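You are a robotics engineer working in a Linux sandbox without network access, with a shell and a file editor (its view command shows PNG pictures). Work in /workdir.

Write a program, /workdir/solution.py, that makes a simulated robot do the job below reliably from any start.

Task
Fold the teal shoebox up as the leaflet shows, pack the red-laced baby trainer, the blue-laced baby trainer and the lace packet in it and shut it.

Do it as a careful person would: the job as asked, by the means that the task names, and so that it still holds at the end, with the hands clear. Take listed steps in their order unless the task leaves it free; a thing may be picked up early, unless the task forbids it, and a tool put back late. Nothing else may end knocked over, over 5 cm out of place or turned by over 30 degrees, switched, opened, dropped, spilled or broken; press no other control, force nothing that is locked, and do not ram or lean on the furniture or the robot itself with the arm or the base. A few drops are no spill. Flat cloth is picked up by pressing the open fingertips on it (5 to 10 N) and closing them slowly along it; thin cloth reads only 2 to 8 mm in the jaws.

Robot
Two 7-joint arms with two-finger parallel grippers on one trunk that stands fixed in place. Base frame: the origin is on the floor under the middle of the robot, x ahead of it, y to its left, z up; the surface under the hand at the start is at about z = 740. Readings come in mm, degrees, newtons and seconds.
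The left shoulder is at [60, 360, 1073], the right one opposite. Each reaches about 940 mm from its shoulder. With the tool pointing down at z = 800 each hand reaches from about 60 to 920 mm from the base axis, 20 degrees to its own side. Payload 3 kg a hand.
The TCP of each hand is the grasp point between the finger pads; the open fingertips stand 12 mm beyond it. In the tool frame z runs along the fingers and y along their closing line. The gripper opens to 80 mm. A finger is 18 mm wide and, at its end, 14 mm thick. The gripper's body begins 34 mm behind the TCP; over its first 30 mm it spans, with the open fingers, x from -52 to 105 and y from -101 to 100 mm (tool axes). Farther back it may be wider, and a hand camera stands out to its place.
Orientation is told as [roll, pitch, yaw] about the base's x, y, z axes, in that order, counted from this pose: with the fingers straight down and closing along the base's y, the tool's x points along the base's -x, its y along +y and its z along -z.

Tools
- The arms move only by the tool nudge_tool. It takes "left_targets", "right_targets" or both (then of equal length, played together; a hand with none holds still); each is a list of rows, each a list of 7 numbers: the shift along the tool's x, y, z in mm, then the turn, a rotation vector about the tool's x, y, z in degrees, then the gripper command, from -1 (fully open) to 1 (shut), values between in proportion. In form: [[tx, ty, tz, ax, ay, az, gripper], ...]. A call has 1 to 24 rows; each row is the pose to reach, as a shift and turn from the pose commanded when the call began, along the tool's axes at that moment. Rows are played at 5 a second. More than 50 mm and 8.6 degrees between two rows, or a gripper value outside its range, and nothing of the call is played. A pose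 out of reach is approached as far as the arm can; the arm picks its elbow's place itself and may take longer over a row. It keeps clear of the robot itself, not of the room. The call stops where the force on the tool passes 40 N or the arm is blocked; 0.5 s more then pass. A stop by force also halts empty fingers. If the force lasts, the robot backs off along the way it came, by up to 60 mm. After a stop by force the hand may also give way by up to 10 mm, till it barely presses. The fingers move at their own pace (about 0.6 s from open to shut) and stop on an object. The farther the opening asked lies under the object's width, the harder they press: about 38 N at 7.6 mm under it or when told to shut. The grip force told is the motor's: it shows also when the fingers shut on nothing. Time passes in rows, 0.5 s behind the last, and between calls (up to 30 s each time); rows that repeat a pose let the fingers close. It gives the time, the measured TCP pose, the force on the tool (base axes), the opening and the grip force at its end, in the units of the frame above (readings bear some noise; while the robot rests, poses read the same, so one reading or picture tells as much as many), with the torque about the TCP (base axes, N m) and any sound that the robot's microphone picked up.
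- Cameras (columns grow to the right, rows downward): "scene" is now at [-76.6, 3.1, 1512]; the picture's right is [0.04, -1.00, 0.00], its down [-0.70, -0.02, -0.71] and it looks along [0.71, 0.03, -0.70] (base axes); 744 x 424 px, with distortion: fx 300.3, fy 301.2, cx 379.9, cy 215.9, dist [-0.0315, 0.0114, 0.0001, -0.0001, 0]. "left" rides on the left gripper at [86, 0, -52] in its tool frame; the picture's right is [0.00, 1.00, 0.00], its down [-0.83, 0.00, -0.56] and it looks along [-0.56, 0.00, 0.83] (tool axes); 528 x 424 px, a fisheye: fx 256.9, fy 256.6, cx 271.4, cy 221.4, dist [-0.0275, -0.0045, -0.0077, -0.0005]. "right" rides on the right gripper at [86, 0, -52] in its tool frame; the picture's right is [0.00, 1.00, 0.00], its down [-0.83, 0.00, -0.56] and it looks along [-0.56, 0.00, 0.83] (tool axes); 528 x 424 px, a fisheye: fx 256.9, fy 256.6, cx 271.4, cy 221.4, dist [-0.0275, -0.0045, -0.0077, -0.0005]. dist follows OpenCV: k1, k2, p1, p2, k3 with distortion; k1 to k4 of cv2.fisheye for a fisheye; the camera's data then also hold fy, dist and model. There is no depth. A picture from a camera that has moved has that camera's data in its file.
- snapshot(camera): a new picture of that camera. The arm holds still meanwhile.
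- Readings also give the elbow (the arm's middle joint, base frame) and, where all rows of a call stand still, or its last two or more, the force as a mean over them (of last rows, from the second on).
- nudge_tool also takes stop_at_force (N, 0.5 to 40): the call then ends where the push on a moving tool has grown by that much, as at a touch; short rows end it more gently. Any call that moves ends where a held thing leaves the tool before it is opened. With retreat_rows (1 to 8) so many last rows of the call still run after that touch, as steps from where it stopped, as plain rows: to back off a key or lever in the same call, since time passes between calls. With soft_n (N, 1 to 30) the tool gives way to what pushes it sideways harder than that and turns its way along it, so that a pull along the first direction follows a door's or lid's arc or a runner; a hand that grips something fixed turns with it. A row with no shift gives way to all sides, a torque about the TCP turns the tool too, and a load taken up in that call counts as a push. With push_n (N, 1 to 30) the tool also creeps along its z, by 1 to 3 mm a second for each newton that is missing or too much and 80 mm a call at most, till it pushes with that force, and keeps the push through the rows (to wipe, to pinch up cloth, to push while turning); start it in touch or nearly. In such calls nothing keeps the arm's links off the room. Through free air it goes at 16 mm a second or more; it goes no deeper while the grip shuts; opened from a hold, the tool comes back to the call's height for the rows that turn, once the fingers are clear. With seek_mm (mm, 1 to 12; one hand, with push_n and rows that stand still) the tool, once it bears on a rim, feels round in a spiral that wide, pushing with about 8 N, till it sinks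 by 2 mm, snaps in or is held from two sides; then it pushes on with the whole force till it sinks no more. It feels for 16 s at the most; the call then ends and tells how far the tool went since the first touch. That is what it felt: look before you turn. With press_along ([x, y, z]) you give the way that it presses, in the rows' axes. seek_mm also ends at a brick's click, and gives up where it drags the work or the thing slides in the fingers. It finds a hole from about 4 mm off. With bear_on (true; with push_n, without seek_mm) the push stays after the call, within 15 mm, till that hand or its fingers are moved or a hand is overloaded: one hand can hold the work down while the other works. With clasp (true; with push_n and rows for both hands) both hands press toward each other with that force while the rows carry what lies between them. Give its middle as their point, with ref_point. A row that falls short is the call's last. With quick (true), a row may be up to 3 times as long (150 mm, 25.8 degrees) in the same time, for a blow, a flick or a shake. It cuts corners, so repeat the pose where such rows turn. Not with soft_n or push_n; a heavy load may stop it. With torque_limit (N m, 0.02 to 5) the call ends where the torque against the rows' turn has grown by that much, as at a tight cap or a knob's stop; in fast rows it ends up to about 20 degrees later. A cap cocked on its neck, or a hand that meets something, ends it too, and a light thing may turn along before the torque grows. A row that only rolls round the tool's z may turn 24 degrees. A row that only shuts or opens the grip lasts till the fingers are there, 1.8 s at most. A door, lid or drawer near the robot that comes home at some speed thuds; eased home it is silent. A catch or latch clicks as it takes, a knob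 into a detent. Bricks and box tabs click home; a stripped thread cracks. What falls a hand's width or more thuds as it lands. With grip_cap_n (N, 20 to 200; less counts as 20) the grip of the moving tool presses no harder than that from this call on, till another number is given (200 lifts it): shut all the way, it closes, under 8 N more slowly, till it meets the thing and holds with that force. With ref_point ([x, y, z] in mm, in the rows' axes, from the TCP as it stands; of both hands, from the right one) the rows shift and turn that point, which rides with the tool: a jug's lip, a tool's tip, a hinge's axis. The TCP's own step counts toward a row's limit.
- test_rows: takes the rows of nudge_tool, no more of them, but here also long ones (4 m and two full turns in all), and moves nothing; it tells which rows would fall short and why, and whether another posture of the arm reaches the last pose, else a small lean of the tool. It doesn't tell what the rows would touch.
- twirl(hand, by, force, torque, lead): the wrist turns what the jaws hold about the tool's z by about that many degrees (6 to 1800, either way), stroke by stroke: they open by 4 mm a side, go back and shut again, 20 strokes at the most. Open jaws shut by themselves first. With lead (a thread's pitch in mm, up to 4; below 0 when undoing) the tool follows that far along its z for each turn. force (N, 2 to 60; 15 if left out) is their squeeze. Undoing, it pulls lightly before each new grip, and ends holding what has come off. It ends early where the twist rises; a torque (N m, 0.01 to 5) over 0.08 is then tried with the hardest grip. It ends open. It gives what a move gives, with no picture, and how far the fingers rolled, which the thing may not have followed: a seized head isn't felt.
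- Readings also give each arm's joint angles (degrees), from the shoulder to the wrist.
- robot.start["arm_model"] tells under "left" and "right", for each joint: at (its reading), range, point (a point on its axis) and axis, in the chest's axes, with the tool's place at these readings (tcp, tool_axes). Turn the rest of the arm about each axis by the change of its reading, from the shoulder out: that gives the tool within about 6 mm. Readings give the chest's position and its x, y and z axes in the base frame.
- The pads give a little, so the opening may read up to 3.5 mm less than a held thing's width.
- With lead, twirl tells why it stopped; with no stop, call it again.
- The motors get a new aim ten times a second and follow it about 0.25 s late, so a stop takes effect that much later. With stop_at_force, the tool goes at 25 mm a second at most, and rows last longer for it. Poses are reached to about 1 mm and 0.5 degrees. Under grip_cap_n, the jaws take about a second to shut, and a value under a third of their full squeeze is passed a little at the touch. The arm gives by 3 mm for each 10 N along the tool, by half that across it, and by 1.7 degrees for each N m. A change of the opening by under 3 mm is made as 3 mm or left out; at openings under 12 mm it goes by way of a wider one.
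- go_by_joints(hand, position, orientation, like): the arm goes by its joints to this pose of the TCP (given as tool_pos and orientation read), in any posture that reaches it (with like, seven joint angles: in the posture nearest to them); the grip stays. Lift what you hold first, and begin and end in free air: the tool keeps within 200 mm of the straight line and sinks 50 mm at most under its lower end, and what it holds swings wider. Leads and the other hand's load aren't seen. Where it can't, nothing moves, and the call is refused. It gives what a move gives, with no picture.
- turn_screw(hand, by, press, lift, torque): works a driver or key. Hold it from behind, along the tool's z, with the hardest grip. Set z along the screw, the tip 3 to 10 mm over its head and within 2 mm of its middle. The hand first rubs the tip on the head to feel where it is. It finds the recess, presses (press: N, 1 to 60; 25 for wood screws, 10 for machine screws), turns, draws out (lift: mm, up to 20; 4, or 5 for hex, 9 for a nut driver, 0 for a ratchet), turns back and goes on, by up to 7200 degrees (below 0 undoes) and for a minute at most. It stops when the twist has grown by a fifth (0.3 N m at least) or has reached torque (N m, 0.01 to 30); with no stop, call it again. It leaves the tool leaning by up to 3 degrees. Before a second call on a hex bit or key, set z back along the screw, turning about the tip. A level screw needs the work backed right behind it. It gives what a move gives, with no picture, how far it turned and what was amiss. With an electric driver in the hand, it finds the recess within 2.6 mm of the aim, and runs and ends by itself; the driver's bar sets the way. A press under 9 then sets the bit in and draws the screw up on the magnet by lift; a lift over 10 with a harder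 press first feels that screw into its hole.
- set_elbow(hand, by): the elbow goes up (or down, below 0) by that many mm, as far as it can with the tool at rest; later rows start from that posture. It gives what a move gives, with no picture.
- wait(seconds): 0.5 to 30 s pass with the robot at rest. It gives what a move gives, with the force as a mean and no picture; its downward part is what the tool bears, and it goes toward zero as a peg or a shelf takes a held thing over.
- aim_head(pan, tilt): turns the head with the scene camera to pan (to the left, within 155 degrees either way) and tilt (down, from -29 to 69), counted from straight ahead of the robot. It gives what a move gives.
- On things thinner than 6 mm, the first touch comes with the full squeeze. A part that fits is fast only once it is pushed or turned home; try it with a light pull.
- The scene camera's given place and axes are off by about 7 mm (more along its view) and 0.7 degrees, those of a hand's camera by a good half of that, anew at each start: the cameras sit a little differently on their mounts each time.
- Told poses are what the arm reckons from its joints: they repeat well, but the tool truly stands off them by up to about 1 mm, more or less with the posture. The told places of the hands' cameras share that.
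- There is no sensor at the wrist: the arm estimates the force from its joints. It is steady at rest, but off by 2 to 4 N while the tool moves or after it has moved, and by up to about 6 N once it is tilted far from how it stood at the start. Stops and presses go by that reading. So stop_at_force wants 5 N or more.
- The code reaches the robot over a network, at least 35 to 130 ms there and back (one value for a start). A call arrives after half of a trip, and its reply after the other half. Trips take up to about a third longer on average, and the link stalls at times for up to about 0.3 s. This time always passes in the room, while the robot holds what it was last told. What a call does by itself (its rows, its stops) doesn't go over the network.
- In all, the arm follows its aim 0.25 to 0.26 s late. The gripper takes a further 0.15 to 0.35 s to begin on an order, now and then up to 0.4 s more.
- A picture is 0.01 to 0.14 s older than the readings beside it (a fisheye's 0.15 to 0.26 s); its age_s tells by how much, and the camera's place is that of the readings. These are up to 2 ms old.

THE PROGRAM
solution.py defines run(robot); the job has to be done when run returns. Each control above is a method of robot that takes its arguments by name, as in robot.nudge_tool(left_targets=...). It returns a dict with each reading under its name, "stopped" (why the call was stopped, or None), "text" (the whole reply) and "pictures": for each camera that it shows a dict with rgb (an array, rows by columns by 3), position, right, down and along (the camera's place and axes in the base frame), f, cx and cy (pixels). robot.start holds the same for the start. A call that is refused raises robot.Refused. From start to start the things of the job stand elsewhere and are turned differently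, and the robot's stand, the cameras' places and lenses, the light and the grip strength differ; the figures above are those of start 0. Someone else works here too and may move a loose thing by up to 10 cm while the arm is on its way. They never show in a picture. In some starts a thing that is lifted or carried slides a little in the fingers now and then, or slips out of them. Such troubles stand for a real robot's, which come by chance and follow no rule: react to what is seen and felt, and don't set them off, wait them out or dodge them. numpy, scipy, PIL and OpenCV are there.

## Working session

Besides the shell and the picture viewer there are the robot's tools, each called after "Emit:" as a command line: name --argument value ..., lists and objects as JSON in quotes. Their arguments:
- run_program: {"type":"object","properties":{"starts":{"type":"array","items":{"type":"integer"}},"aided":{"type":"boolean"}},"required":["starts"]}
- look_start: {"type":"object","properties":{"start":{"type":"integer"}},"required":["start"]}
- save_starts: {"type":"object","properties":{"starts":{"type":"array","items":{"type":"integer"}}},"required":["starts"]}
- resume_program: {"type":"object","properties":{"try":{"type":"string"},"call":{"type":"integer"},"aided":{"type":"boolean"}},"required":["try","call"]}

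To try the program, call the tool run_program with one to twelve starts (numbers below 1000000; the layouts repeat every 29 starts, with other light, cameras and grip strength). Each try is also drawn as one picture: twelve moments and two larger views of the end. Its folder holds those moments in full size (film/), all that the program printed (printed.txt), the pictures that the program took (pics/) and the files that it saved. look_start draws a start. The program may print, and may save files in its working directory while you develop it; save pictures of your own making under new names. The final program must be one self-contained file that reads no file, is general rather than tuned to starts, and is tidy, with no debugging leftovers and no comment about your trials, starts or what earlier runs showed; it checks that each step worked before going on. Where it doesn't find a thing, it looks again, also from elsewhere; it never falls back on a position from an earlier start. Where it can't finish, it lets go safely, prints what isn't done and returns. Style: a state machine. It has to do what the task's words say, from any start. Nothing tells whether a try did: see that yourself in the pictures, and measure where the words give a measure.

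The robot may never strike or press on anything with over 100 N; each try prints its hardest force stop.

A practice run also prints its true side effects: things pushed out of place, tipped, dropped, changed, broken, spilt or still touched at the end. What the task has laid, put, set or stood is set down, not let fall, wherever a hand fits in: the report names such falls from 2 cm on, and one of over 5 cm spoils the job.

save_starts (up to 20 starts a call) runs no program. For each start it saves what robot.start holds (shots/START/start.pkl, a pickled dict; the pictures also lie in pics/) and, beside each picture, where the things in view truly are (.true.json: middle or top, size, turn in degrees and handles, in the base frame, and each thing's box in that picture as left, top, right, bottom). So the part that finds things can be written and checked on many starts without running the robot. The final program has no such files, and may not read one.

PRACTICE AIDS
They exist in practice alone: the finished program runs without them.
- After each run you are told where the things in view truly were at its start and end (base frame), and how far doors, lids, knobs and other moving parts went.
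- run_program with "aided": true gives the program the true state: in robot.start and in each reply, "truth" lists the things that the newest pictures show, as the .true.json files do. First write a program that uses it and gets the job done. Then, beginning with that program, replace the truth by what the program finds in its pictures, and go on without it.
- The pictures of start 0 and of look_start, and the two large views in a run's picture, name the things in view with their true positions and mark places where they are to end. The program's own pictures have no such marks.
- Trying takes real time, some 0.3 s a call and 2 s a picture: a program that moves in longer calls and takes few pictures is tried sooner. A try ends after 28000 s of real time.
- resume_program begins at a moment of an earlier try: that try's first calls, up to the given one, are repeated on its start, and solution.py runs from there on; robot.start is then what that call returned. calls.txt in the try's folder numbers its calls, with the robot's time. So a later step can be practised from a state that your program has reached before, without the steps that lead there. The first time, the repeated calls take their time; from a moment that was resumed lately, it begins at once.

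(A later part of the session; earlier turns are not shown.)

Emit:
run_program --starts '[5]' --aided true

```text
start 5: the program ran to its end; ended at 71 s after 50 calls; force stops 1, the hardest at 40 N; side effects: none; picture: runs/050_start5/film.png
truly, at the start (base frame, mm): teal shoebox middle [535.0, 25.0, 747.0], turned -90.0 degrees; red-laced baby trainer middle [647.0, 289.0, 766.0], turned 143.0 degrees; teal shoebox inside top [539.0, 25.0, 748.0], turned -90.0 degrees; blue-laced baby trainer middle [664.0, -202.0, 766.0], turned 73.0 degrees; lace packet middle [514.0, -222.0, 755.0], turned -84.0 degrees; teal shoebox right inner wall middle [535.0, -151.0, 747.0], turned to -0.0 degrees (shut 90.0, open 0.0); teal shoebox left back ear middle [618.0, 133.0, 747.0], turned to 0.0 degrees (shut 90.0, open 0.0); teal shoebox left inner wall middle [535.0, 201.0, 747.0], turned to -0.0 degrees (shut 90.0, open 0.0); teal shoebox left wall top middle [535.0, 170.0, 747.0], turned to -0.0 degrees (shut 90.0, open 0.0); teal shoebox right wall top middle [535.0, -120.0, 747.0], turned to -0.0 degrees (shut 90.0, open 0.0); teal shoebox left lid wing middle [705.0, 124.0, 747.0], turned to 0.0 degrees (shut 90.0, open 0.0); teal shoebox left outer wall middle [535.0, 139.0, 747.0], turned to 0.0 degrees (shut 90.0, open 0.0); teal shoebox right outer wall middle [535.0, -89.0, 747.0], turned to 0.0 degrees (shut 90.0, open 0.0); teal shoebox right front ear middle [452.0, -83.0, 747.0], turned to -0.0 degrees (shut 90.0, open 0.0); teal shoebox right back ear middle [618.0, -83.0, 747.0], turned to 0.0 degrees (shut 90.0, open 0.0); teal shoebox back wall middle [620.0, 25.0, 747.0], turned to -0.0 degrees (shut 90.0, open 0.0)
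truly, at the end (base frame, mm): teal shoebox middle [438.0, 24.0, 747.0], turned -87.0 degrees; red-laced baby trainer middle [647.0, 289.0, 766.0], turned 143.0 degrees; teal shoebox inside top [442.0, 24.0, 748.0], turned -87.0 degrees; blue-laced baby trainer middle [664.0, -202.0, 766.0], turned 73.0 degrees; lace packet middle [514.0, -222.0, 755.0], turned -84.0 degrees; teal shoebox left lid wing middle [603.0, 131.0, 747.0], turned to 0.0 degrees (shut 90.0, open 0.0); teal shoebox right inner wall middle [448.0, -151.0, 747.0], turned to 0.0 degrees (shut 90.0, open 0.0); teal shoebox right wall top middle [446.0, -121.0, 747.0], turned to -0.0 degrees (shut 90.0, open 0.0); teal shoebox left back ear middle [516.0, 136.0, 747.0], turned to 0.0 degrees (shut 90.0, open 0.0); teal shoebox right outer wall middle [444.0, -90.0, 747.0], turned to 0.0 degrees (shut 90.0, open 0.0); teal shoebox right front ear middle [361.0, -88.0, 747.0], turned to 0.0 degrees (shut 90.0, open 0.0); teal shoebox lid middle [606.0, 33.0, 747.0], turned to 0.0 degrees (shut 90.0, open 0.0); teal shoebox right back ear middle [527.0, -80.0, 747.0], turned to 0.0 degrees (shut 90.0, open 0.0); teal shoebox tuck flap middle [686.0, 37.0, 747.0], turned to 0.0 degrees (shut 90.0, open 0.0); packing kit board middle [610.0, 25.0, 743.0], turned -90.0 degrees; teal shoebox back wall middle [523.0, 28.0, 747.0], turned to -0.0 degrees (shut 90.0, open 0.0)
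truly, parts that move: teal shoebox right inner wall turns from 90 (shut) to 0 (open) degrees: -0 at the start, -0 to 0.1 on the way, 0 at the end; teal shoebox left back ear turns from 90 (shut) to 0 (open) degrees: 0 at the start, 0 to 0 on the way, 0 at the end; teal shoebox left inner wall turns from 90 (shut) to 0 (open) degrees: -0 at the start, -0 to 0.1 on the way, 0 at the end; teal shoebox left wall top turns from 90 (shut) to 0 (open) degrees: -0 at the start, -0 to -0 on the way, -0 at the end; teal shoebox right wall top turns from 90 (shut) to 0 (open) degrees: -0 at the start, -0 to -0 on the way, -0 at the end; teal shoebox left lid wing turns from 90 (shut) to 0 (open) degrees: 0 at the start, 0 to 0 on the way, 0 at the end; teal shoebox left outer wall turns from 90 (shut) to 0 (open) degrees: 0 at the start, 0 to 0 on the way, -0 at the end; teal shoebox right outer wall turns from 90 (shut) to 0 (open) degrees: 0 at the start, 0 to 0 on the way, 0 at the end
== 0 find the blank call 1 t1  
  good 27 lace [ 514. -221.] -265 0 m0.7 ('err', [-0.5, 0.1], -1, 0)
  good 27 red- [646. 291.] 141 0 m0.4 ('err', [-1.7, 0.6], -2, 0)
  good 27 blue [ 664. -202.] 75 0 m0.6 ('err', [-0.5, 0.2], 2, 0)
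  box 33 [535.  25.] 270.0 ('err', [-0.3, 0.5], 0.0) m0.010 
== 1 raise the front wall call 34 t41  ('edge', np.float64(391.6), -0.0, [], [[1.0, -2.0, -1.3, 0.2, -0.1, 0.2], [-1.6, -0.4, 12.1, 0.0, -0.3, -0.3]])
   TEXT 46 stopped in row 4 (right hand): the force on the tool passed its limit at 40 N (the readings are from after the
  TROUBLE at 46 ('l', [-105.0, 173.0, 14.0], [-0.0, 0.0, 0.0], 0.0, [26, 38, -3, 114, 4, 27, -15]) ('r', [177.0, 9.0, 14.0], [0.0, 1.0, 1.0], 5.0, [28, 23, 0, 146, 1, 10, -8])
Trying to raise the front wall: the arm was stopped: stopped in row 4 (right hand): the force on the tool passed its limit at 40 N (the readings are from after the stop); the commanded pose is now the measured one.
Not done: raise the front wall; raise the back wall; fold the left ears in; fold the right ears in; roll and lock the right wall; roll and lock the left wall; pack the red-laced trainer; pack the blue-laced trainer; make room between the trainers; pack the lace packet; fold the wings in and shut the lid.
```

```bash
cd /workdir && cat runs/050*/printed.txt | cut -c1-220
```

```text
== 0 find the blank call 1 t1  
  good 27 lace [ 514. -221.] -265 0 m0.7 ('err', [-0.5, 0.1], -1, 0)
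  good 27 red- [646. 291.] 141 0 m0.4 ('err', [-1.7, 0.6], -2, 0)
  good 27 blue [ 664. -202.] 75 0 m0.6 ('err', [-0.5, 0.2], 2, 0)
  box 33 [535.  25.] 270.0 ('err', [-0.3, 0.5], 0.0) m0.010 
== 1 raise the front wall call 34 t41  ('edge', np.float64(391.6), -0.0, [], [[1.0, -2.0, -1.3, 0.2, -0.1, 0.2], [-1.6, -0.4, 12.1, 0.0, -0.3, -0.3]])
   TEXT 46 stopped in row 4 (right hand): the force on the tool passed its limit at 40 N (the readings are from after the
  TROUBLE at 46 ('l', [-105.0, 173.0, 14.0], [-0.0, 0.0, 0.0], 0.0, [26, 38, -3, 114, 4, 27, -15]) ('r', [177.0, 9.0, 14.0], [0.0, 1.0, 1.0], 5.0, [28, 23, 0, 146, 1, 10, -8])
Trying to raise the front wall: the arm was stopped: stopped in row 4 (right hand): the force on the tool passed its limit at 40 N (the readings are from after the stop); the commanded pose is now the measured one.
Not done: raise the front wall; raise the back wall; fold the left ears in; fold the right ears in; roll and lock the right wall; roll and lock the left wall; pack the red-laced trainer; pack the blue-laced trainer; make
```

```bash
cd /workdir && wc -l src/*.py && cat mk.sh && ls runs | tail -5
```

```text
   79 src/10_geom.py
   56 src/15_box.py
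   33 src/18_chain.py
  135 src/20_arms.py
   82 src/25_view.py
  126 src/28_shape.py
   82 src/29_goods.py
  126 src/30_eyes.py
  320 src/40_moves.py
  287 src/50_job.py
   26 src/60_run.py
 1352 total
#!/bin/bash
# ./mk.sh [final | RESUME_PKL|- STOP ATTEMPTS]
cd /workdir
if [ "$1" = final ]; then cat src/*.py > solution.py; else
R=None; [ -n "$1" ] && [ "$1" != - ] && R="'/workdir/runs/$1'"
(cat src/*.py; echo "RESUME=$R; STOP=${2:-99}; ATTEMPTS=${3:-5}"; cat dev/rec.py; [ -n "$4" ] && cat $4) > solution.py; fi
python3 -m py_compile solution.py
046_start8
047_start8
048_start8
049_start27
050_start5
```

```bash
cd /workdir && cat src/10_geom.py src/15_box.py src/18_chain.py src/20_arms.py
```

```text
import cv2
import numpy as np
from scipy.spatial.transform import Rotation

HANDS = ("left", "right")
OTHER = {"left": "right", "right": "left"}
UP = np.array([0.0, 0.0, 1.0])
TIP = 12.2          # fingertips beyond the TCP
FINGER = 12.4       # thickness of a fingertip
CARD = 1.6
BOARD = 746.0       # height of the board that the things lie on


class Trouble(Exception):
    """A step did not go as it should."""


def turn(axis, degrees):
    axis = np.asarray(axis, float)
    return Rotation.from_rotvec(axis / np.linalg.norm(axis) * np.radians(degrees)).as_matrix()


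def wrap(degrees, period=360.0):
    return (degrees + period / 2) % period - period / 2


def heading(degrees):
    return np.array([np.cos(np.radians(degrees)), np.sin(np.radians(degrees)), 0.0])


def attitude(camera, toward=0.0, lean=0.0):
    """Tool axes: fingers down, the camera's side at heading `camera`, the wrist leaning `toward`."""
    return turn(heading(toward + 90), lean) @ turn(UP, camera) @ np.diag([1.0, -1.0, -1.0])


def foremost(axes, direction, gap=0.0, finger=0):
    """The point (tool frame) that leads in `direction`, of both fingertips or of one (finger = 1 or -1)."""
    faces = (finger * gap / 2 if finger else -gap / 2 - FINGER, (finger or 1) * (gap / 2 + FINGER))
    corners = np.array([(x, y, TIP) for x in (-9, 9) for y in faces])
    ahead = axes.T @ np.asarray(direction, float) / np.linalg.norm(direction)
    reach = corners @ ahead
    middle = np.average(corners, axis=0, weights=np.exp((reach - reach.max()) / 5))
    return middle + ahead * (reach.max() - middle @ ahead)


class Frame:
    """A level frame on the board. With mirror = -1 its first axis is reversed."""

    def __init__(self, origin, yaw, mirror=1):
        self.origin = np.array(origin, float)
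        self.yaw = float(yaw)
        self.mirror = mirror
        self.axes = turn(UP, yaw) @ np.diag([mirror, 1.0, 1.0])

    def __call__(self, point):
        return self.origin + np.asarray(point, float) @ self.axes.T

    def local(self, point):
        return (np.asarray(point, float) - self.origin) @ self.axes

    def side(self, hand):
        """The frame whose first axis points to that hand's side."""
        return Frame(self.origin, self.yaw, 1 if hand == "right" else -1)

    def way(self, point, axes, gap=None, step=8.0, part=(0, 0, 0)):
        """A waypoint that puts `part` of the tool at `point`, both given in this frame."""
        position = self(np.asarray(point, float) - axes @ np.asarray(part, float))
        return Way(position, self.axes @ axes @ np.diag([1.0, self.mirror, 1.0]), gap, step)

    def touch(self, point, axes, direction, gap=0.0, step=8.0, finger=0):
        """A waypoint that puts the fingertip leading in `direction` at `point`."""
        return self.way(point, axes, gap, step, foremost(axes, direction, gap, finger))


class Way:
    """A waypoint of the TCP; None keeps what was before. `step` is the travel of one row in mm."""

    def __init__(self, position=None, axes=None, gap=None, step=40.0):
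        self.position, self.axes, self.gap, self.step = position, axes, gap, step


def mirrored(outline):
    return [(-u, v) for u, v in outline][::-1]


def box_panels():
    """name: (parent, point on the crease, its axis, outline), flat, u to the right and v to the lid."""
    ear = [(83, 57.5), (136, 57.5), (136, 95), (112, 109), (83, 111)]
    panels = {
        "base": (None, None, None, [(-85.5, -56), (85.5, -56), (85.5, 56), (-85.5, 56)]),
        "front": ("base", (0, -56), (-1, 0),
                  [(-83, -113), (-10, -113), (-7, -106), (0, -103), (7, -106), (10, -113), (83, -113),
                   (83, -56), (-83, -56)]),
        "back": ("base", (0, 56), (1, 0), [(-83, 56), (83, 56), (83, 113), (-83, 113)]),
        "lid": ("back", (0, 113), (1, 0),
                [(-78.5, 113), (78.5, 113), (78.5, 218), (73.5, 222.5), (-73.5, 222.5), (-78.5, 218)]),
        "tuck": ("lid", (0, 222.5), (1, 0),
                 [(-73.5, 222.5), (73.5, 222.5), (73, 255), (67, 269), (54, 275), (-54, 275), (-67, 269), (-73, 255)]),
    }
    for side, sign in (("R", 1), ("L", -1)):
        for name, parent, crease, outline in (
                ("fe", "front", 83, [(u, -v) for u, v in ear][::-1]),
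                ("be", "back", 83, ear),
                ("out", "base", 85.5, [(85.5, -56), (142.5, -56), (142.5, 56), (85.5, 56)]),
                ("top", side + "out", 142.5, [(142.5, -54), (147.7, -54), (147.7, 54), (142.5, 54)]),
                ("in", side + "top", 147.7, [(147.7, -54), (204, -51), (204, 51), (147.7, 54)]),
                ("wing", "lid", 78.5,
                 [(78.5, 114), (88, 116), (100, 124), (112, 137), (127, 162), (127, 200), (78.5, 218)])):
            panels[side + name] = (parent, (crease * sign, 0), (0, -sign), outline if sign > 0 else mirrored(outline))
    return panels


PANELS = box_panels()


def placements(folds):
    """Rotation and shift of every panel for the given crease angles."""
    placed = {"base": (np.eye(3), np.zeros(3))}
    for name, (parent, point, axis, _) in PANELS.items():
        if parent:
            bend, point = turn((*axis, 0), folds.get(name, 0.0)), np.array([*point, CARD / 2])
            axes, shift = placed[parent]
            placed[name] = (axes @ bend, axes @ (point - bend @ point) + shift)
    return placed


def spot(folds, name, u, v, w=0.0):
    """Where the point (u, v, w) of a panel lies, and the normal of the panel's inner face."""
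    axes, shift = placements(folds)[name]
    return axes @ np.array([u, v, w], float) + shift, axes[:, 2]


def blend(first, second, share):
    twist = Rotation.from_matrix(first.T @ second).as_rotvec()
    return first @ Rotation.from_rotvec(twist * np.clip(share, 0, 1)).as_matrix()


class Chain:
    """The kinematics of one arm."""

    def __init__(self, model, chest):
        self.points, self.axes = np.array(model["point"], float) + chest, np.array(model["axis"], float)
        self.zero, self.limits = np.array(model["at"], float), np.array(model["range"], float).T
        self.tool = np.array(model["tcp"], float) + chest, np.array(model["tool_axes"], float).T

    def forward(self, angles):
        """The tool's position and axes, and the point and direction of every joint."""
        axes, shift, points, directions = np.eye(3), np.zeros(3), [], []
        for point, axis, angle in zip(self.points, self.axes, angles - self.zero):
            points.append(axes @ point + shift)
            directions.append(axes @ axis)
            bend = turn(axis, angle)
            axes, shift = axes @ bend, axes @ (point - bend @ point) + shift
        return axes @ self.tool[0] + shift, axes @ self.tool[1], np.array(points), np.array(directions)

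    def solve(self, way, seed, margin=3.0):
        """Joint angles near `seed` that reach the waypoint, or None."""
        angles = np.array(seed, float)
        for _ in range(60):
            position, axes, points, directions = self.forward(angles)
            error = np.r_[(way.position - position) / 300, Rotation.from_matrix(way.axes @ axes.T).as_rotvec()]
            if np.linalg.norm(error) < 2e-3:
                return angles
            slopes = np.vstack([np.cross(directions, position - points).T / 300, directions.T])
            error *= min(1, 0.3 / np.linalg.norm(error))
            step = slopes.T @ np.linalg.solve(slopes @ slopes.T + 1e-4 * np.eye(6), error)
            angles = np.clip(angles + np.degrees(step), self.limits[0] + margin, self.limits[1] - margin)
        return None


class Arms:
    """Plays waypoints as rows and keeps track of the commanded poses."""

    def __init__(self, robot):
        self.robot = robot
        self.reading = robot.start
        self.chains = {hand: Chain(robot.start["arm_model"][hand], np.array(robot.start["chest position"]))
                       for hand in HANDS}
        self.aim = {}
        self.clicks = 0
        self.opening = {hand: self.gap(hand) for hand in HANDS}
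        self.resync()

    def position(self, hand):
        return np.array(self.reading[hand + "_tool_pos"], float)

    def axes(self, hand):
        angles = self.reading[hand + "_orientation"]
        return Rotation.from_euler("xyz", angles, degrees=True).as_matrix() @ np.diag([-1.0, 1.0, -1.0])

    def gap(self, hand):
        return float(self.reading[hand + "_finger_gap"])

    def force(self, hand):
        return np.array(self.reading[hand + "_contact_force"], float)

    def resync(self, hands=HANDS):
        for hand in hands:
            self.aim[hand] = (self.position(hand), self.axes(hand))

    def miss(self, hand, pose=None):
        """How far the hand is off a pose, in shares of what counts as not reached."""
        position, axes = (pose or self.aim[hand])[:2]
        twist = Rotation.from_matrix(self.axes(hand).T @ axes).magnitude()
        return max(np.linalg.norm(self.position(hand) - position) / 13, np.degrees(twist) / 7)

    def poses(self, hand, ways):
        (position, axes), gap = self.aim[hand], self.opening[hand]
        out = []
        for way in ways:
            goal = position if way.position is None else np.asarray(way.position, float)
            goal_axes = axes if way.axes is None else way.axes
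            goal_gap = gap if way.gap is None else way.gap
            twist = Rotation.from_matrix(axes.T @ goal_axes).as_rotvec()
            count = int(max(1, np.ceil(np.linalg.norm(goal - position) / way.step),
                            np.ceil(np.degrees(np.linalg.norm(twist)) / min(8.0, 2 + way.step / 2))))
            for share in np.arange(1, count + 1) / count:
                out.append((position + (goal - position) * share,
                            axes @ Rotation.from_rotvec(twist * share).as_matrix(), goal_gap))
            position, axes, gap = goal, goal_axes, goal_gap
        return out

    def rows(self, hand, poses):
        origin, basis = self.aim[hand]
        return [[*(basis.T @ (position - origin)).tolist(),
                 *np.degrees(Rotation.from_matrix(basis.T @ axes).as_rotvec()).tolist(),
                 float(np.clip(1 - gap / 40, -1, 1))] for position, axes, gap in poses]

    def play(self, part, options):
        """Play {hand: poses} in one call. The number of rows that are still to be played."""
        rows = {hand + "_targets": self.rows(hand, path) for hand, path in part.items()}
        self.reading = self.robot.nudge_tool(**rows, **options)
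        self.clicks += self.reading["text"].count("click")
        for hand, path in part.items():
            self.aim[hand], self.opening[hand] = path[-1][:2], path[-1][2]
        if self.reading["stopped"]:
            self.resync()
            return 0
        if all(self.miss(hand) < 1 for hand in part):
            return 0
        self.resync(part)
        away = sum(np.array([self.miss(hand, pose) for pose in path]) for hand, path in part.items())
        return len(away) - int(np.argmin(away))

    def move(self, paths, **options):
        """Play {hand: waypoints}. True if a touch that was asked for ended the move."""
        poses = {hand: self.poses(hand, ways) for hand, ways in paths.items()}
        length = max(map(len, poses.values()))
        first = shortfalls = 0
        while first < length:
            last = min(first + 24, length)
            left = self.play({hand: (path + path[-1:] * length)[first:last] for hand, path in poses.items()}, options)
            if self.reading["stopped"]:
                if "stop_at_force" in options or "left the tool" in self.reading["stopped"]:
                    return True
                raise Trouble(f"the arm was stopped: {self.reading['stopped']}")
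            shortfalls += left > 0
            if shortfalls > 2:
                raise Trouble("an arm does not reach its pose")
            first = last - left
        return False

    def turning(self, hand, way):
        """Waypoints that lead the upright hand to `way`, turning the way round that its wrist allows, or None."""
        position, axes = self.aim[hand]
        camera, goal = (np.degrees(np.arctan2(a[1, 0], a[0, 0])) for a in (axes, way.axes))
        short = wrap(goal - camera)
        for twist in (short, short - np.copysign(360, short)):
            ways = [Way(position + (way.position - position) * share, attitude(camera + twist * share), way.gap, way.step)
                    for share in np.linspace(0, 1, int(abs(twist) / 32) + 2)[1:]]
            angles = self.reading[hand + "_joint angles"]
            for each in ways:
                angles = None if angles is None else self.chains[hand].solve(each, angles, 5)
            if angles is not None:
                return ways
        return None

    def swing(self, hand, way, posture):
        """Go through free air by the joints, so that the arm ends near `posture`."""
        angles = Rotation.from_matrix(way.axes @ np.diag([-1.0, 1.0, -1.0])).as_euler("xyz", degrees=True)
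        for swivel in (0, 5, -5, 12, -12):
            like = self.chains[hand].solve(way, posture + swivel * np.array([-1, 0, 1, 0, 0, 0, 0]))
            if like is None:
                continue
            try:
                self.reading = self.robot.go_by_joints(hand=hand, position=way.position.tolist(),
                                                       orientation=angles.tolist(), like=like.tolist())
            except self.robot.Refused:
                continue
            self.resync(HANDS if self.reading["stopped"] else (hand,))
            if self.reading["stopped"]:
                raise Trouble(f"the arm was stopped: {self.reading['stopped']}")
            break
        self.go(hand, way)

    def go(self, hand, *ways, **options):
        return self.move({hand: ways}, **options)

    def shift(self, hand, offset, step=8.0, gap=None):
        return Way(self.aim[hand][0] + np.asarray(offset, float), None, gap, step)

    def wait(self, seconds=0.5):
        self.reading = self.robot.wait(seconds=seconds)
```

```bash
cd /workdir && cat src/40_moves.py
```

```text
DRAG_SPOTS = [(176, 0), (-176, 0), (40, -84), (-40, -84), (30, 248), (-30, 248),
              (101, 175), (-101, 175), (108, -80), (-108, -80)]
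DOWN = attitude(-90)
BESIDE = (240, -40, 200)


class Moves:
    """The hands' moves on the box. Points are given in its frame, mirrored for the left hand where they use side()."""

    def __init__(self, arms):
        self.arms = arms

    def press(self, hand, box, point, axes, posture, gap=0.0):
        """Hold the card down with the fingertips."""
        arms, point = self.arms, np.array([*point, CARD])
        arms.swing(hand, box.touch(point + 110 * UP, axes, -UP, gap, 40), posture)
        arms.go(hand, box.touch(point + 6 * UP, axes, -UP, gap, 22), box.touch(point - 3 * UP, axes, -UP, gap, 4))
        self.bear(hand, 25)

    def bear(self, hand, force):
        """Sink the hand, which is about in touch, till it bears down with that force."""
        arms = self.arms
        for _ in range(4):
            lacking = force - arms.force(hand)[2]
            if abs(lacking) < 3:
                return
            arms.go(hand, arms.shift(hand, -UP * np.clip(lacking / 4.5, -3, 3.5)))

    def let_go(self, hand, box, away):
        arms = self.arms
        arms.go(hand, arms.shift(hand, 12 * UP), arms.shift(hand, box.axes @ away, 35))

    def stand_aside(self, hand, *places):
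        """Take the raised hand out to its own side of those places."""
        outward = 1 if hand == "left" else -1
        x, y, _ = self.arms.aim[hand][0]
        y = outward * max(outward * y, *(outward * place.origin[1] + 250 for place in places))
        self.arms.go(hand, Way(np.array([x, y, BOARD + 265])))

    def stroke(self, box, goal, edge):
        """One drag of the flat blank toward `goal`, with a fingertip of each hand pressed on it."""
        arms = self.arms
        spots = [box((u, v, 0)) for u, v in DRAG_SPOTS]
        twist, travel = wrap(goal.yaw - box.yaw), goal(HUB) - box(HUB)

        def slide(point, share):
            """The blank follows the fingertips by about 72 %."""
            arm = point - box(HUB)
            return (turn(UP, twist * share) @ arm - arm + travel * share) / 0.72

        share = min(1.0, 65 / max(np.linalg.norm(slide(point, 0.1)) * 10 for point in spots))
        spots = [p for p in spots if min(edge.local(p + k * slide(p, share))[0] for k in (0, 0.9)) > 15]
        ends = {"left": max(spots, key=lambda p: p[1]), "right": min(spots, key=lambda p: p[1])}
        drags = {hand: slide(point, share) for hand, point in ends.items()}
        starts = {hand: ends[hand] - 0.15 * drags[hand] + (CARD + TIP) * UP for hand in HANDS}
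        facing = {"left": attitude(145), "right": attitude(215)}
        arms.move({hand: [Way(starts[hand] + 70 * UP, facing[hand], 0), Way(starts[hand] + 4 * UP, step=20),
                          Way(starts[hand] - 2 * UP, step=3)] for hand in HANDS})
        arms.move({hand: [arms.shift(hand, drags[hand], np.linalg.norm(drags[hand]) / 8 + 0.01), Way()] for hand in HANDS},
                  push_n=8)
        arms.move({hand: [arms.shift(hand, 12 * UP, 4), arms.shift(hand, 210 * UP, 45, 80), Way()] for hand in HANDS})
        arms.resync()

    def fold_front(self, box):
        """Hook the front wall's end, which juts over the table's edge, and bend the wall well past upright."""
        arms = self.arms
        hook, push = attitude(-90, -90, 30), attitude(-90, -90, 25)
        under = (0, 0.7, 0.7)
        arms.swing("right", box.touch((-80, -130, 70), hook, under), (25, 0, 0, 158, 82, 24, -136))
        self.press("left", box, (25, 20), attitude(70, 70, 24), (-20, 45, 55, 128, -30, 22, -60))

        def along(angle):
            point, normal = spot({"front": angle}, "front", -66, -100)
            return box.touch(point, blend(hook, push, (angle - 50) / 40), normal)

        lift = [box.touch(spot({"front": angle}, "front", -80, -113)[0] + (0, 7, -12), hook, under, step=6)
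                for angle in range(0, 61, 10)]
        arms.go("right", box.touch((-80, -130, 10), hook, under, step=25), box.touch((-80, -130, -17), hook, under),
                box.touch((-80, -106, -17), hook, under, step=5), *lift, *map(along, (*range(70, 121, 10), 125)))
        arms.go("right", *map(along, range(115, 59, -10)), box.touch((-66, -115, 40), push, (0, 1, 0)),
                box.way((0, -170, 150), push, step=30))
        self.let_go("left", box, (40, 150, 150))

    def fold_back(self, box):
        """Hook the tuck's jutting corner, swing the lid over and bend the back wall till it stays upright."""
        arms = self.arms

        def at(u, v, w, lean, step=10.0):
            return box.touch((u, v, w), attitude(90, 90, lean), (0, -0.7, 0.7), step=step)

        def along(angle):
            point, normal = spot({"back": angle}, "back", np.interp(angle, (95, 130), (50, 20)), 102)
            return box.touch(point, attitude(90, 90, np.interp(angle, (95, 120), (42, 25))), normal)

        arms.swing("left", at(-73, 295, 70, 30, 40), (11, -3, 0, 163, 67, 30, -139))
        self.press("right", box, (186, 0), attitude(0, 0, 20), (7, 49, 27, 80, -11, 72, -146), gap=60)
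        arms.go("left", at(-73, 292, 10, 30, 25), at(-73, 292, -17, 30), at(-73, 266, -17, 30, 5), at(-73, 263, 15, 35, 6),
                at(-68, 250, 45, 52))
        arms.go("left", at(-35, 243, 62, 50), at(0, 235, 76, 55), at(55, 212, 98, 65), at(55, 182, 108, 69),
                at(55, 146, 112, 70), at(55, 100, 90, 63), at(55, 72, 66, 52), along(95),
                *map(along, (*range(105, 146, 10), 152)))
        for _ in range(6):
            above = arms.position("left")[2] - along(160).position[2]
            if above < 0.7 or arms.force("left")[2] > 28:
                break
            arms.go("left", arms.shift("left", -UP * min(3, 1.5 * above)))
        arms.go("left", *map(along, range(150, 89, -10)), at(50, 95, 52, 45), at(50, 160, 130, 30, 30),
                at(50, 230, 220, 10, 40))
        self.let_go("right", box, (30, -120, 200))

    @staticmethod
    def holding(box, hand, lift=0.0, gap=0.0, step=8.0, out=0.0, roll=0.0):
        """The pose in which that hand pinches the front wall near its own end; `roll` tips the box over that end."""
        tip, pivot = turn((0, 1, 0), roll), np.array([85.5, 0, 0])
        point = pivot + tip @ (np.array([55, -56 - out, 43 + lift]) - pivot)
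        return box.side(hand).way(point, tip @ attitude(0, 0, 26), gap, step)

    def pinch_front(self, hand, box):
        arms = self.arms
        posture = (30, 30, 0, 120, 15, 48, -160) if box.yaw > -45 else (35, 10, -8, 143, 62, 30, -100)
        arms.swing(hand, self.holding(box, hand, 90, 60, 40, 45), posture)
        arms.go(hand, self.holding(box, hand, 35, 60, 25, 18), self.holding(box, hand, -4, 60, 10, 14),
                self.holding(box, hand, 0, 14, 3, 1), self.holding(box, hand), Way(), Way(), grip_cap_n=200)
        if not 0.6 < arms.gap(hand) < 6:
            raise Trouble("the front wall is not between the fingers")

    def leave_front(self, hand, box):
        self.arms.go(hand, self.holding(box, hand, 0, 56, 8, 10), Way(), self.holding(box, hand, 40, 56, 15, 16),
                     box.side(hand).way((200, -90, 190), attitude(0), 56, 40))

    def carry(self, box, goal):
        """Slide the box by its front wall."""
        travel, twist = goal.origin - box.origin, wrap(goal.yaw - box.yaw)
        self.stand_aside("left", box, goal)
        self.pinch_front("right", box)
        self.arms.go("right", *(self.holding(Frame(box.origin + travel * min(1, 2 * share), box.yaw + twist * share),
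                                             "right", step=14) for share in np.linspace(0, 1, 13)[1:]))
        self.leave_front("right", goal)

    def slide(self, hand, box, goal):
        """Slide the folded box by the top of a side wall, over what is packed in it."""
        def at(frame, w, gap, step):
            return frame.side(hand).way((83, -20, w), DOWN, gap, step)

        self.stand_aside(OTHER[hand], box, goal)
        self.arms.go(hand, box.side(hand).way((200, -40, 265), DOWN, step=40), box.side(hand).way((200, -40, 110), DOWN, 30, 40),
                     at(box, 85, 30, 25), at(box, 53, 30, 10), at(box, 53, 0, 10), Way(), Way(), grip_cap_n=200)
        self.arms.go(hand, at(goal, 53, 0, 10), Way(), Way(gap=30), Way(), at(goal, 85, 30, 12),
                     goal.side(hand).way(BESIDE, DOWN, step=40))

    def fold_ears(self, hand, box):
        """Sweep the back ear round with one finger; sweep the front ear round and squeeze it on its wall."""
        arms, side, holder = self.arms, box.side(hand), OTHER[hand]

        def tip(u, v, w, camera, lean, gap, step=8.0, toward=0):
            return side.way((u, v, w), attitude(camera, toward, lean), gap, step, (0, -gap / 2, TIP))

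        arms.swing(hand, tip(200, 88, 110, 0, 32, 80, toward=-18), (-5, 15, 12, 135, 58, 40, -125))
        self.press(holder, box.side(holder), (184, 0), attitude(0, 0, 6), (0, 20, 25, 128, -10, 30, -65), gap=60)
        arms.go(hand, tip(175, 88, 36, 0, 32, 80, 25, -18), tip(128, 86, 30, 0, 32, 80, 10, -18),
                tip(129, 70, 15, 0, 29, 80), tip(127, 46, 14, 0, 29, 80), tip(117, 30, 15, -10, 29, 60))
        arms.go(hand, tip(105, 21, 17, -40, 26, 50), tip(92, 19, 20, -70, 18, 50), tip(74, 20, 22, -85, 8, 50),
                tip(56, 29, 21, -90, 0, 50), tip(49, 46, 21, -90, 0, 50))
        arms.go(hand, tip(46, 26, 22, -90, 0, 50), tip(42, 6, 26, -90, 0, 50), tip(45, -20, 85, -90, 0, 50, 20),
                tip(120, -80, 90, -40, 15, 70, 30), tip(134, -115, 75, 0, 30, 70, 30), tip(132, -112, 18, 0, 30, 70, 20),
                tip(126, -56, 18, 0, 30, 70))
        arms.go(hand, tip(114, -38, 18, 0, 30, 70), tip(96, -28, 22, 0, 25, 70), tip(77, -26, 26, 0, 18, 55),
                tip(60, -31, 27, 0, 12, 45))
        arms.go(hand, tip(56, -42, 26, 0, 12, 28, 4), tip(55, -52, 24, 0, 12, 14, 4), tip(55, -56, 24, 0, 12, 6, 3), Way())
        arms.go(hand, tip(54, -45, 24, 0, 12, 50), Way(), tip(50, -45, 85, 0, 12, 50, 15), tip(200, -40, 170, 0, 20, 50, 40))
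        self.let_go(holder, box.side(holder), (40, -30, 170))

    def right_back_wall(self, hand, box):
        """Stand the back wall up by pushing the lid's wing from behind."""
        arms, side = self.arms, box.side(hand)

        def tip(u, v, w, step=10.0):
            return side.way((u, v, w), attitude(0, 0, 33), 0, step, (0, 0, TIP))

        arms.swing(hand, tip(200, 160, 130), (-5, 15, 12, 135, 58, 40, -125))
        arms.go(hand, tip(112, 150, 108, 20), tip(112, 110, 115), tip(112, 58, 116))
        arms.go(hand, tip(112, 115, 116), tip(200, 115, 130, 25))

    def roll_side(self, hand, box):
        """With the box tipped by the other hand, hook the side flap, raise it and roll it over the ears."""
        arms, side, holder = self.arms, box.side(hand), OTHER[hand]

        def lower(u, w, step=8.0):
            return side.way((u, 0, w), attitude(-90, 0, 35), 80, step, (0, -40, TIP))

        def upper(u, w, step=8.0):
            return side.way((u, 0, w), attitude(-90, 0, 25), 48, step, (0, 24 + FINGER, TIP))

        def over(outer, inner, lean, gap, step=8.0):
            point, normal = spot({"Rout": outer, "Rtop": inner / 2, "Rin": inner / 2}, "Rin", 185.7, 0)
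            return side.touch(point, attitude(-90, 0, lean), normal, gap, step, 1)

        arms.swing(hand, lower(270, 130), (-20, 12, 38, 143, 48, 34, -42))
        arms.go(holder, self.holding(box, holder, roll=10, step=2))
        arms.go(hand, lower(228, 50, 25), lower(222, 23), lower(190, 23))
        arms.move({holder: [self.holding(box, holder, step=1)], hand: [lower(184, 27, 1.5)]})
        arms.go(hand, lower(172, 48), lower(155, 66), lower(120, 88), lower(79, 90), lower(52, 78))
        arms.go(hand, lower(79, 92, 15), lower(120, 92, 15), lower(160, 92, 15), lower(185, 125, 20),
                upper(185, 130, 25), upper(175, 75, 20))
        arms.go(hand, upper(135, 82), over(60, 38, 25, 48), over(75, 50, 25, 48), over(90, 70, 25, 48))
        arms.go(hand, over(91, 90, 25, 48), over(91, 110, 22, 46), over(90, 125, 17, 40, 3), over(90, 140, 12, 32, 3))

    def lock_side(self, hand, box):
        """Squeeze the double wall between the jaws, rising so that its tabs clear the floor, and press it till they click."""
        arms, side = self.arms, box.side(hand)
        arms.clicks = 0
        arms.go(hand, side.way((76, 0, 36), attitude(-90, 0, 8), 26, 2), side.way((76, 0, 30), attitude(-90, 0, 6), 26, 2),
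                Way(), grip_cap_n=200)
        arms.go(hand, side.way((80, 0, 30), attitude(-90, 0, 3), 18, 5), side.way((83, 0, 31), DOWN, 10, 4),
                side.way((83, 0, 32), DOWN, 0, 2), Way(), Way(), Way())
        for _ in range(3):
            if arms.gap(hand) > 9:
                arms.go(hand, arms.shift(hand, 2.5 * UP, gap=0), Way(), Way())
        if arms.gap(hand) > 9:
            raise Trouble("the inner wall is not down")
        arms.go(hand, Way(gap=24), Way(), side.way((83, 0, 82), DOWN, 24, 15))
        if arms.clicks < 2:
            arms.go(hand, Way(gap=0), Way(), side.way((82, 0, 71), DOWN, 0, 3))
            for force in (9, 14, 19):
                if arms.clicks < 2:
                    self.bear(hand, force)
        arms.go(hand, side.way((83, 0, 90), DOWN, step=10), side.way(BESIDE, attitude(-60), step=40))
        if arms.clicks < 2:
            raise Trouble("the tabs have not clicked")

    def spread_trainers(self, hand, box):
        """Make room for the packet by opening the jaws between the trainers."""
        arms, side = self.arms, box.side(hand)
        arms.go(hand, side.way((200, -40, 265), DOWN, 0, 40), side.way((200, -40, 110), DOWN, 0, 40),
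                box.way((0, -12, 110), DOWN, 0, 30), box.way((0, -12, 55), DOWN, 0, 15), grip_cap_n=200)
        if arms.go(hand, box.way((0, -12, 31), DOWN, 0, 4), stop_at_force=10):
            raise Trouble("there is no room between the trainers")
        arms.go(hand, *(Way(gap=gap) for gap in range(8, 41, 4)), Way(), Way(), Way(gap=25), Way())
        arms.go(hand, box.way((0, -12, 110), DOWN, step=14), side.way(BESIDE, DOWN, step=40))

    def pinch_tuck(self, hand, box):
        arms, side, axes = self.arms, box.side(hand), attitude(0, 0, 12)
        top = spot(box.folds, "tuck", 0, 264)[0]
        arms.swing(hand, side.way((15, top[1], 270), axes, 70), (25, 5, -5, 135, 10, 45, -60))
        arms.go(hand, side.way(top, axes, 70, 15), side.way((0, 56, 208), axes, 0, 3), Way(), Way(), Way(), grip_cap_n=200)
        if not 0.6 < arms.gap(hand) < 6:
            raise Trouble("the tuck is not between the fingers")

    def leave_tuck(self, hand):
        arms = self.arms
        arms.go(hand, Way(gap=70), Way(), arms.shift(hand, 60 * UP, 20))

    def fold_wing(self, hand, box):
        """Sweep the wing round with one finger and squeeze it flat on the lid. The hand keeps its hold."""
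        arms, side, axes = self.arms, box.side(hand), attitude(0, 0, 70)

        def along(angle, gap=80):
            point, normal = spot({"back": 90, "Rwing": angle}, "Rwing", 78.5 + np.interp(angle, (90, 150), (38, 34)), 165)
            return side.touch(point, axes, normal, gap, 10, 1)

        arms.go(hand, side.way((240, 90, 265), attitude(0), step=40))
        arms.swing(hand, side.way((210, 130, 150), axes, 80), (-20, 35, 35, 120, 70, 70, -120))
        arms.go(hand, side.way((125, 130, 112), axes, 80, 25), *map(along, range(0, 151, 15)))
        arms.go(hand, along(158, 50), side.way((58, 58, 112), axes, 22, 5), side.way((56, 55, 112), axes, 0, 3),
                Way(), Way(), Way(), grip_cap_n=200)
        if not 3 < arms.gap(hand) < 12:
            raise Trouble("the wing is not folded")

    def leave_wing(self, hand, box):
        side, axes = box.side(hand), attitude(0, 0, 70)
        self.arms.go(hand, side.way((58, 40, 112), axes, 60, 5), side.way((75, 30, 118), axes, 80, 8),
                     side.way((130, 30, 135), axes, 80, 15), side.way((230, 30, 200), attitude(0, 0, 35), 80, 35))

    def fold_tuck(self, hand, box):
        """Sweep the tuck forward with the front finger and take the lid's ridge between the jaws."""
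        arms, side, axes = self.arms, box.side(hand), attitude(0)

        def along(angle, gap=80):
            point, normal = spot({"back": 90, "tuck": angle}, "tuck", 10, 262.5)
            return side.touch(point, axes, normal, gap, 10, 1)

        arms.swing(hand, side.way((40, 135, 270), axes, 80), (25, 5, -5, 135, 10, 45, -60))
        arms.go(hand, side.way((10, 130, 218), axes, 80, 25), *map(along, (*range(0, 91, 15), 100)),
                along(100, 65), along(100, 50), Way())

    def shut_lid(self, hand, box):
        """Carry the lid down by its ridge, let the tuck go once its edge is inside the front wall, and press it home."""
        arms, side, axes = self.arms, box.side(hand), attitude(0)

        def astride(lid, gap):
            ridge = spot({"back": 90, "lid": lid}, "lid", 10, 222.5)[0]
            behind, ahead = np.tan(np.radians(lid)), np.tan(np.radians(65 - lid))
            depth = (gap - 3) / (behind + ahead)
            return side.way(ridge + (0, depth * (behind - ahead) / 2, TIP + 1 - depth), axes, gap)

        def pressing(lid, gap, step=4.0):
            return side.way(spot({"back": 90, "lid": lid}, "lid", 10, 163, CARD)[0], axes, gap, step, (0, -gap / 2, TIP))

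        arms.go(hand, astride(3, 44), *(astride(lid, 40) for lid in (8, 15, 22, 30, 38)), astride(44, 46), astride(50, 52),
                pressing(55, 55))
        arms.go(hand, pressing(61, 55), pressing(67, 55))
        arms.go(hand, pressing(67, 60), pressing(67, 65), pressing(68, 70), Way())
        arms.go(hand, *(pressing(lid, 70) for lid in (74, 80, 85)), pressing(89, 70, 2))
        self.bear(hand, 12)
        arms.go(hand, arms.shift(hand, 15 * UP), side.way((150, -20, 220), axes, 80, 35))

    def withdraw(self):
        """Open the jaws, draw both hands back along their fingers and raise them."""
        arms = self.arms
        arms.resync()
        low = [hand for hand in HANDS if arms.position(hand)[2] < BOARD + 250]
        for hand in low:
            arms.go(hand, Way(gap=min(80, arms.gap(hand) + 14)), Way(), arms.shift(hand, -70 * arms.axes(hand)[:, 2], 12))
        for hand in low:
            x, y, z = arms.aim[hand][0]
            outward = 50 if hand == "left" else -50
            arms.go(hand, Way(np.array([x, y + outward / 2, max(z, BOARD + 130)]), step=20),
                    Way(np.array([max(x, 420), y + outward, BOARD + 265]), step=30))
```

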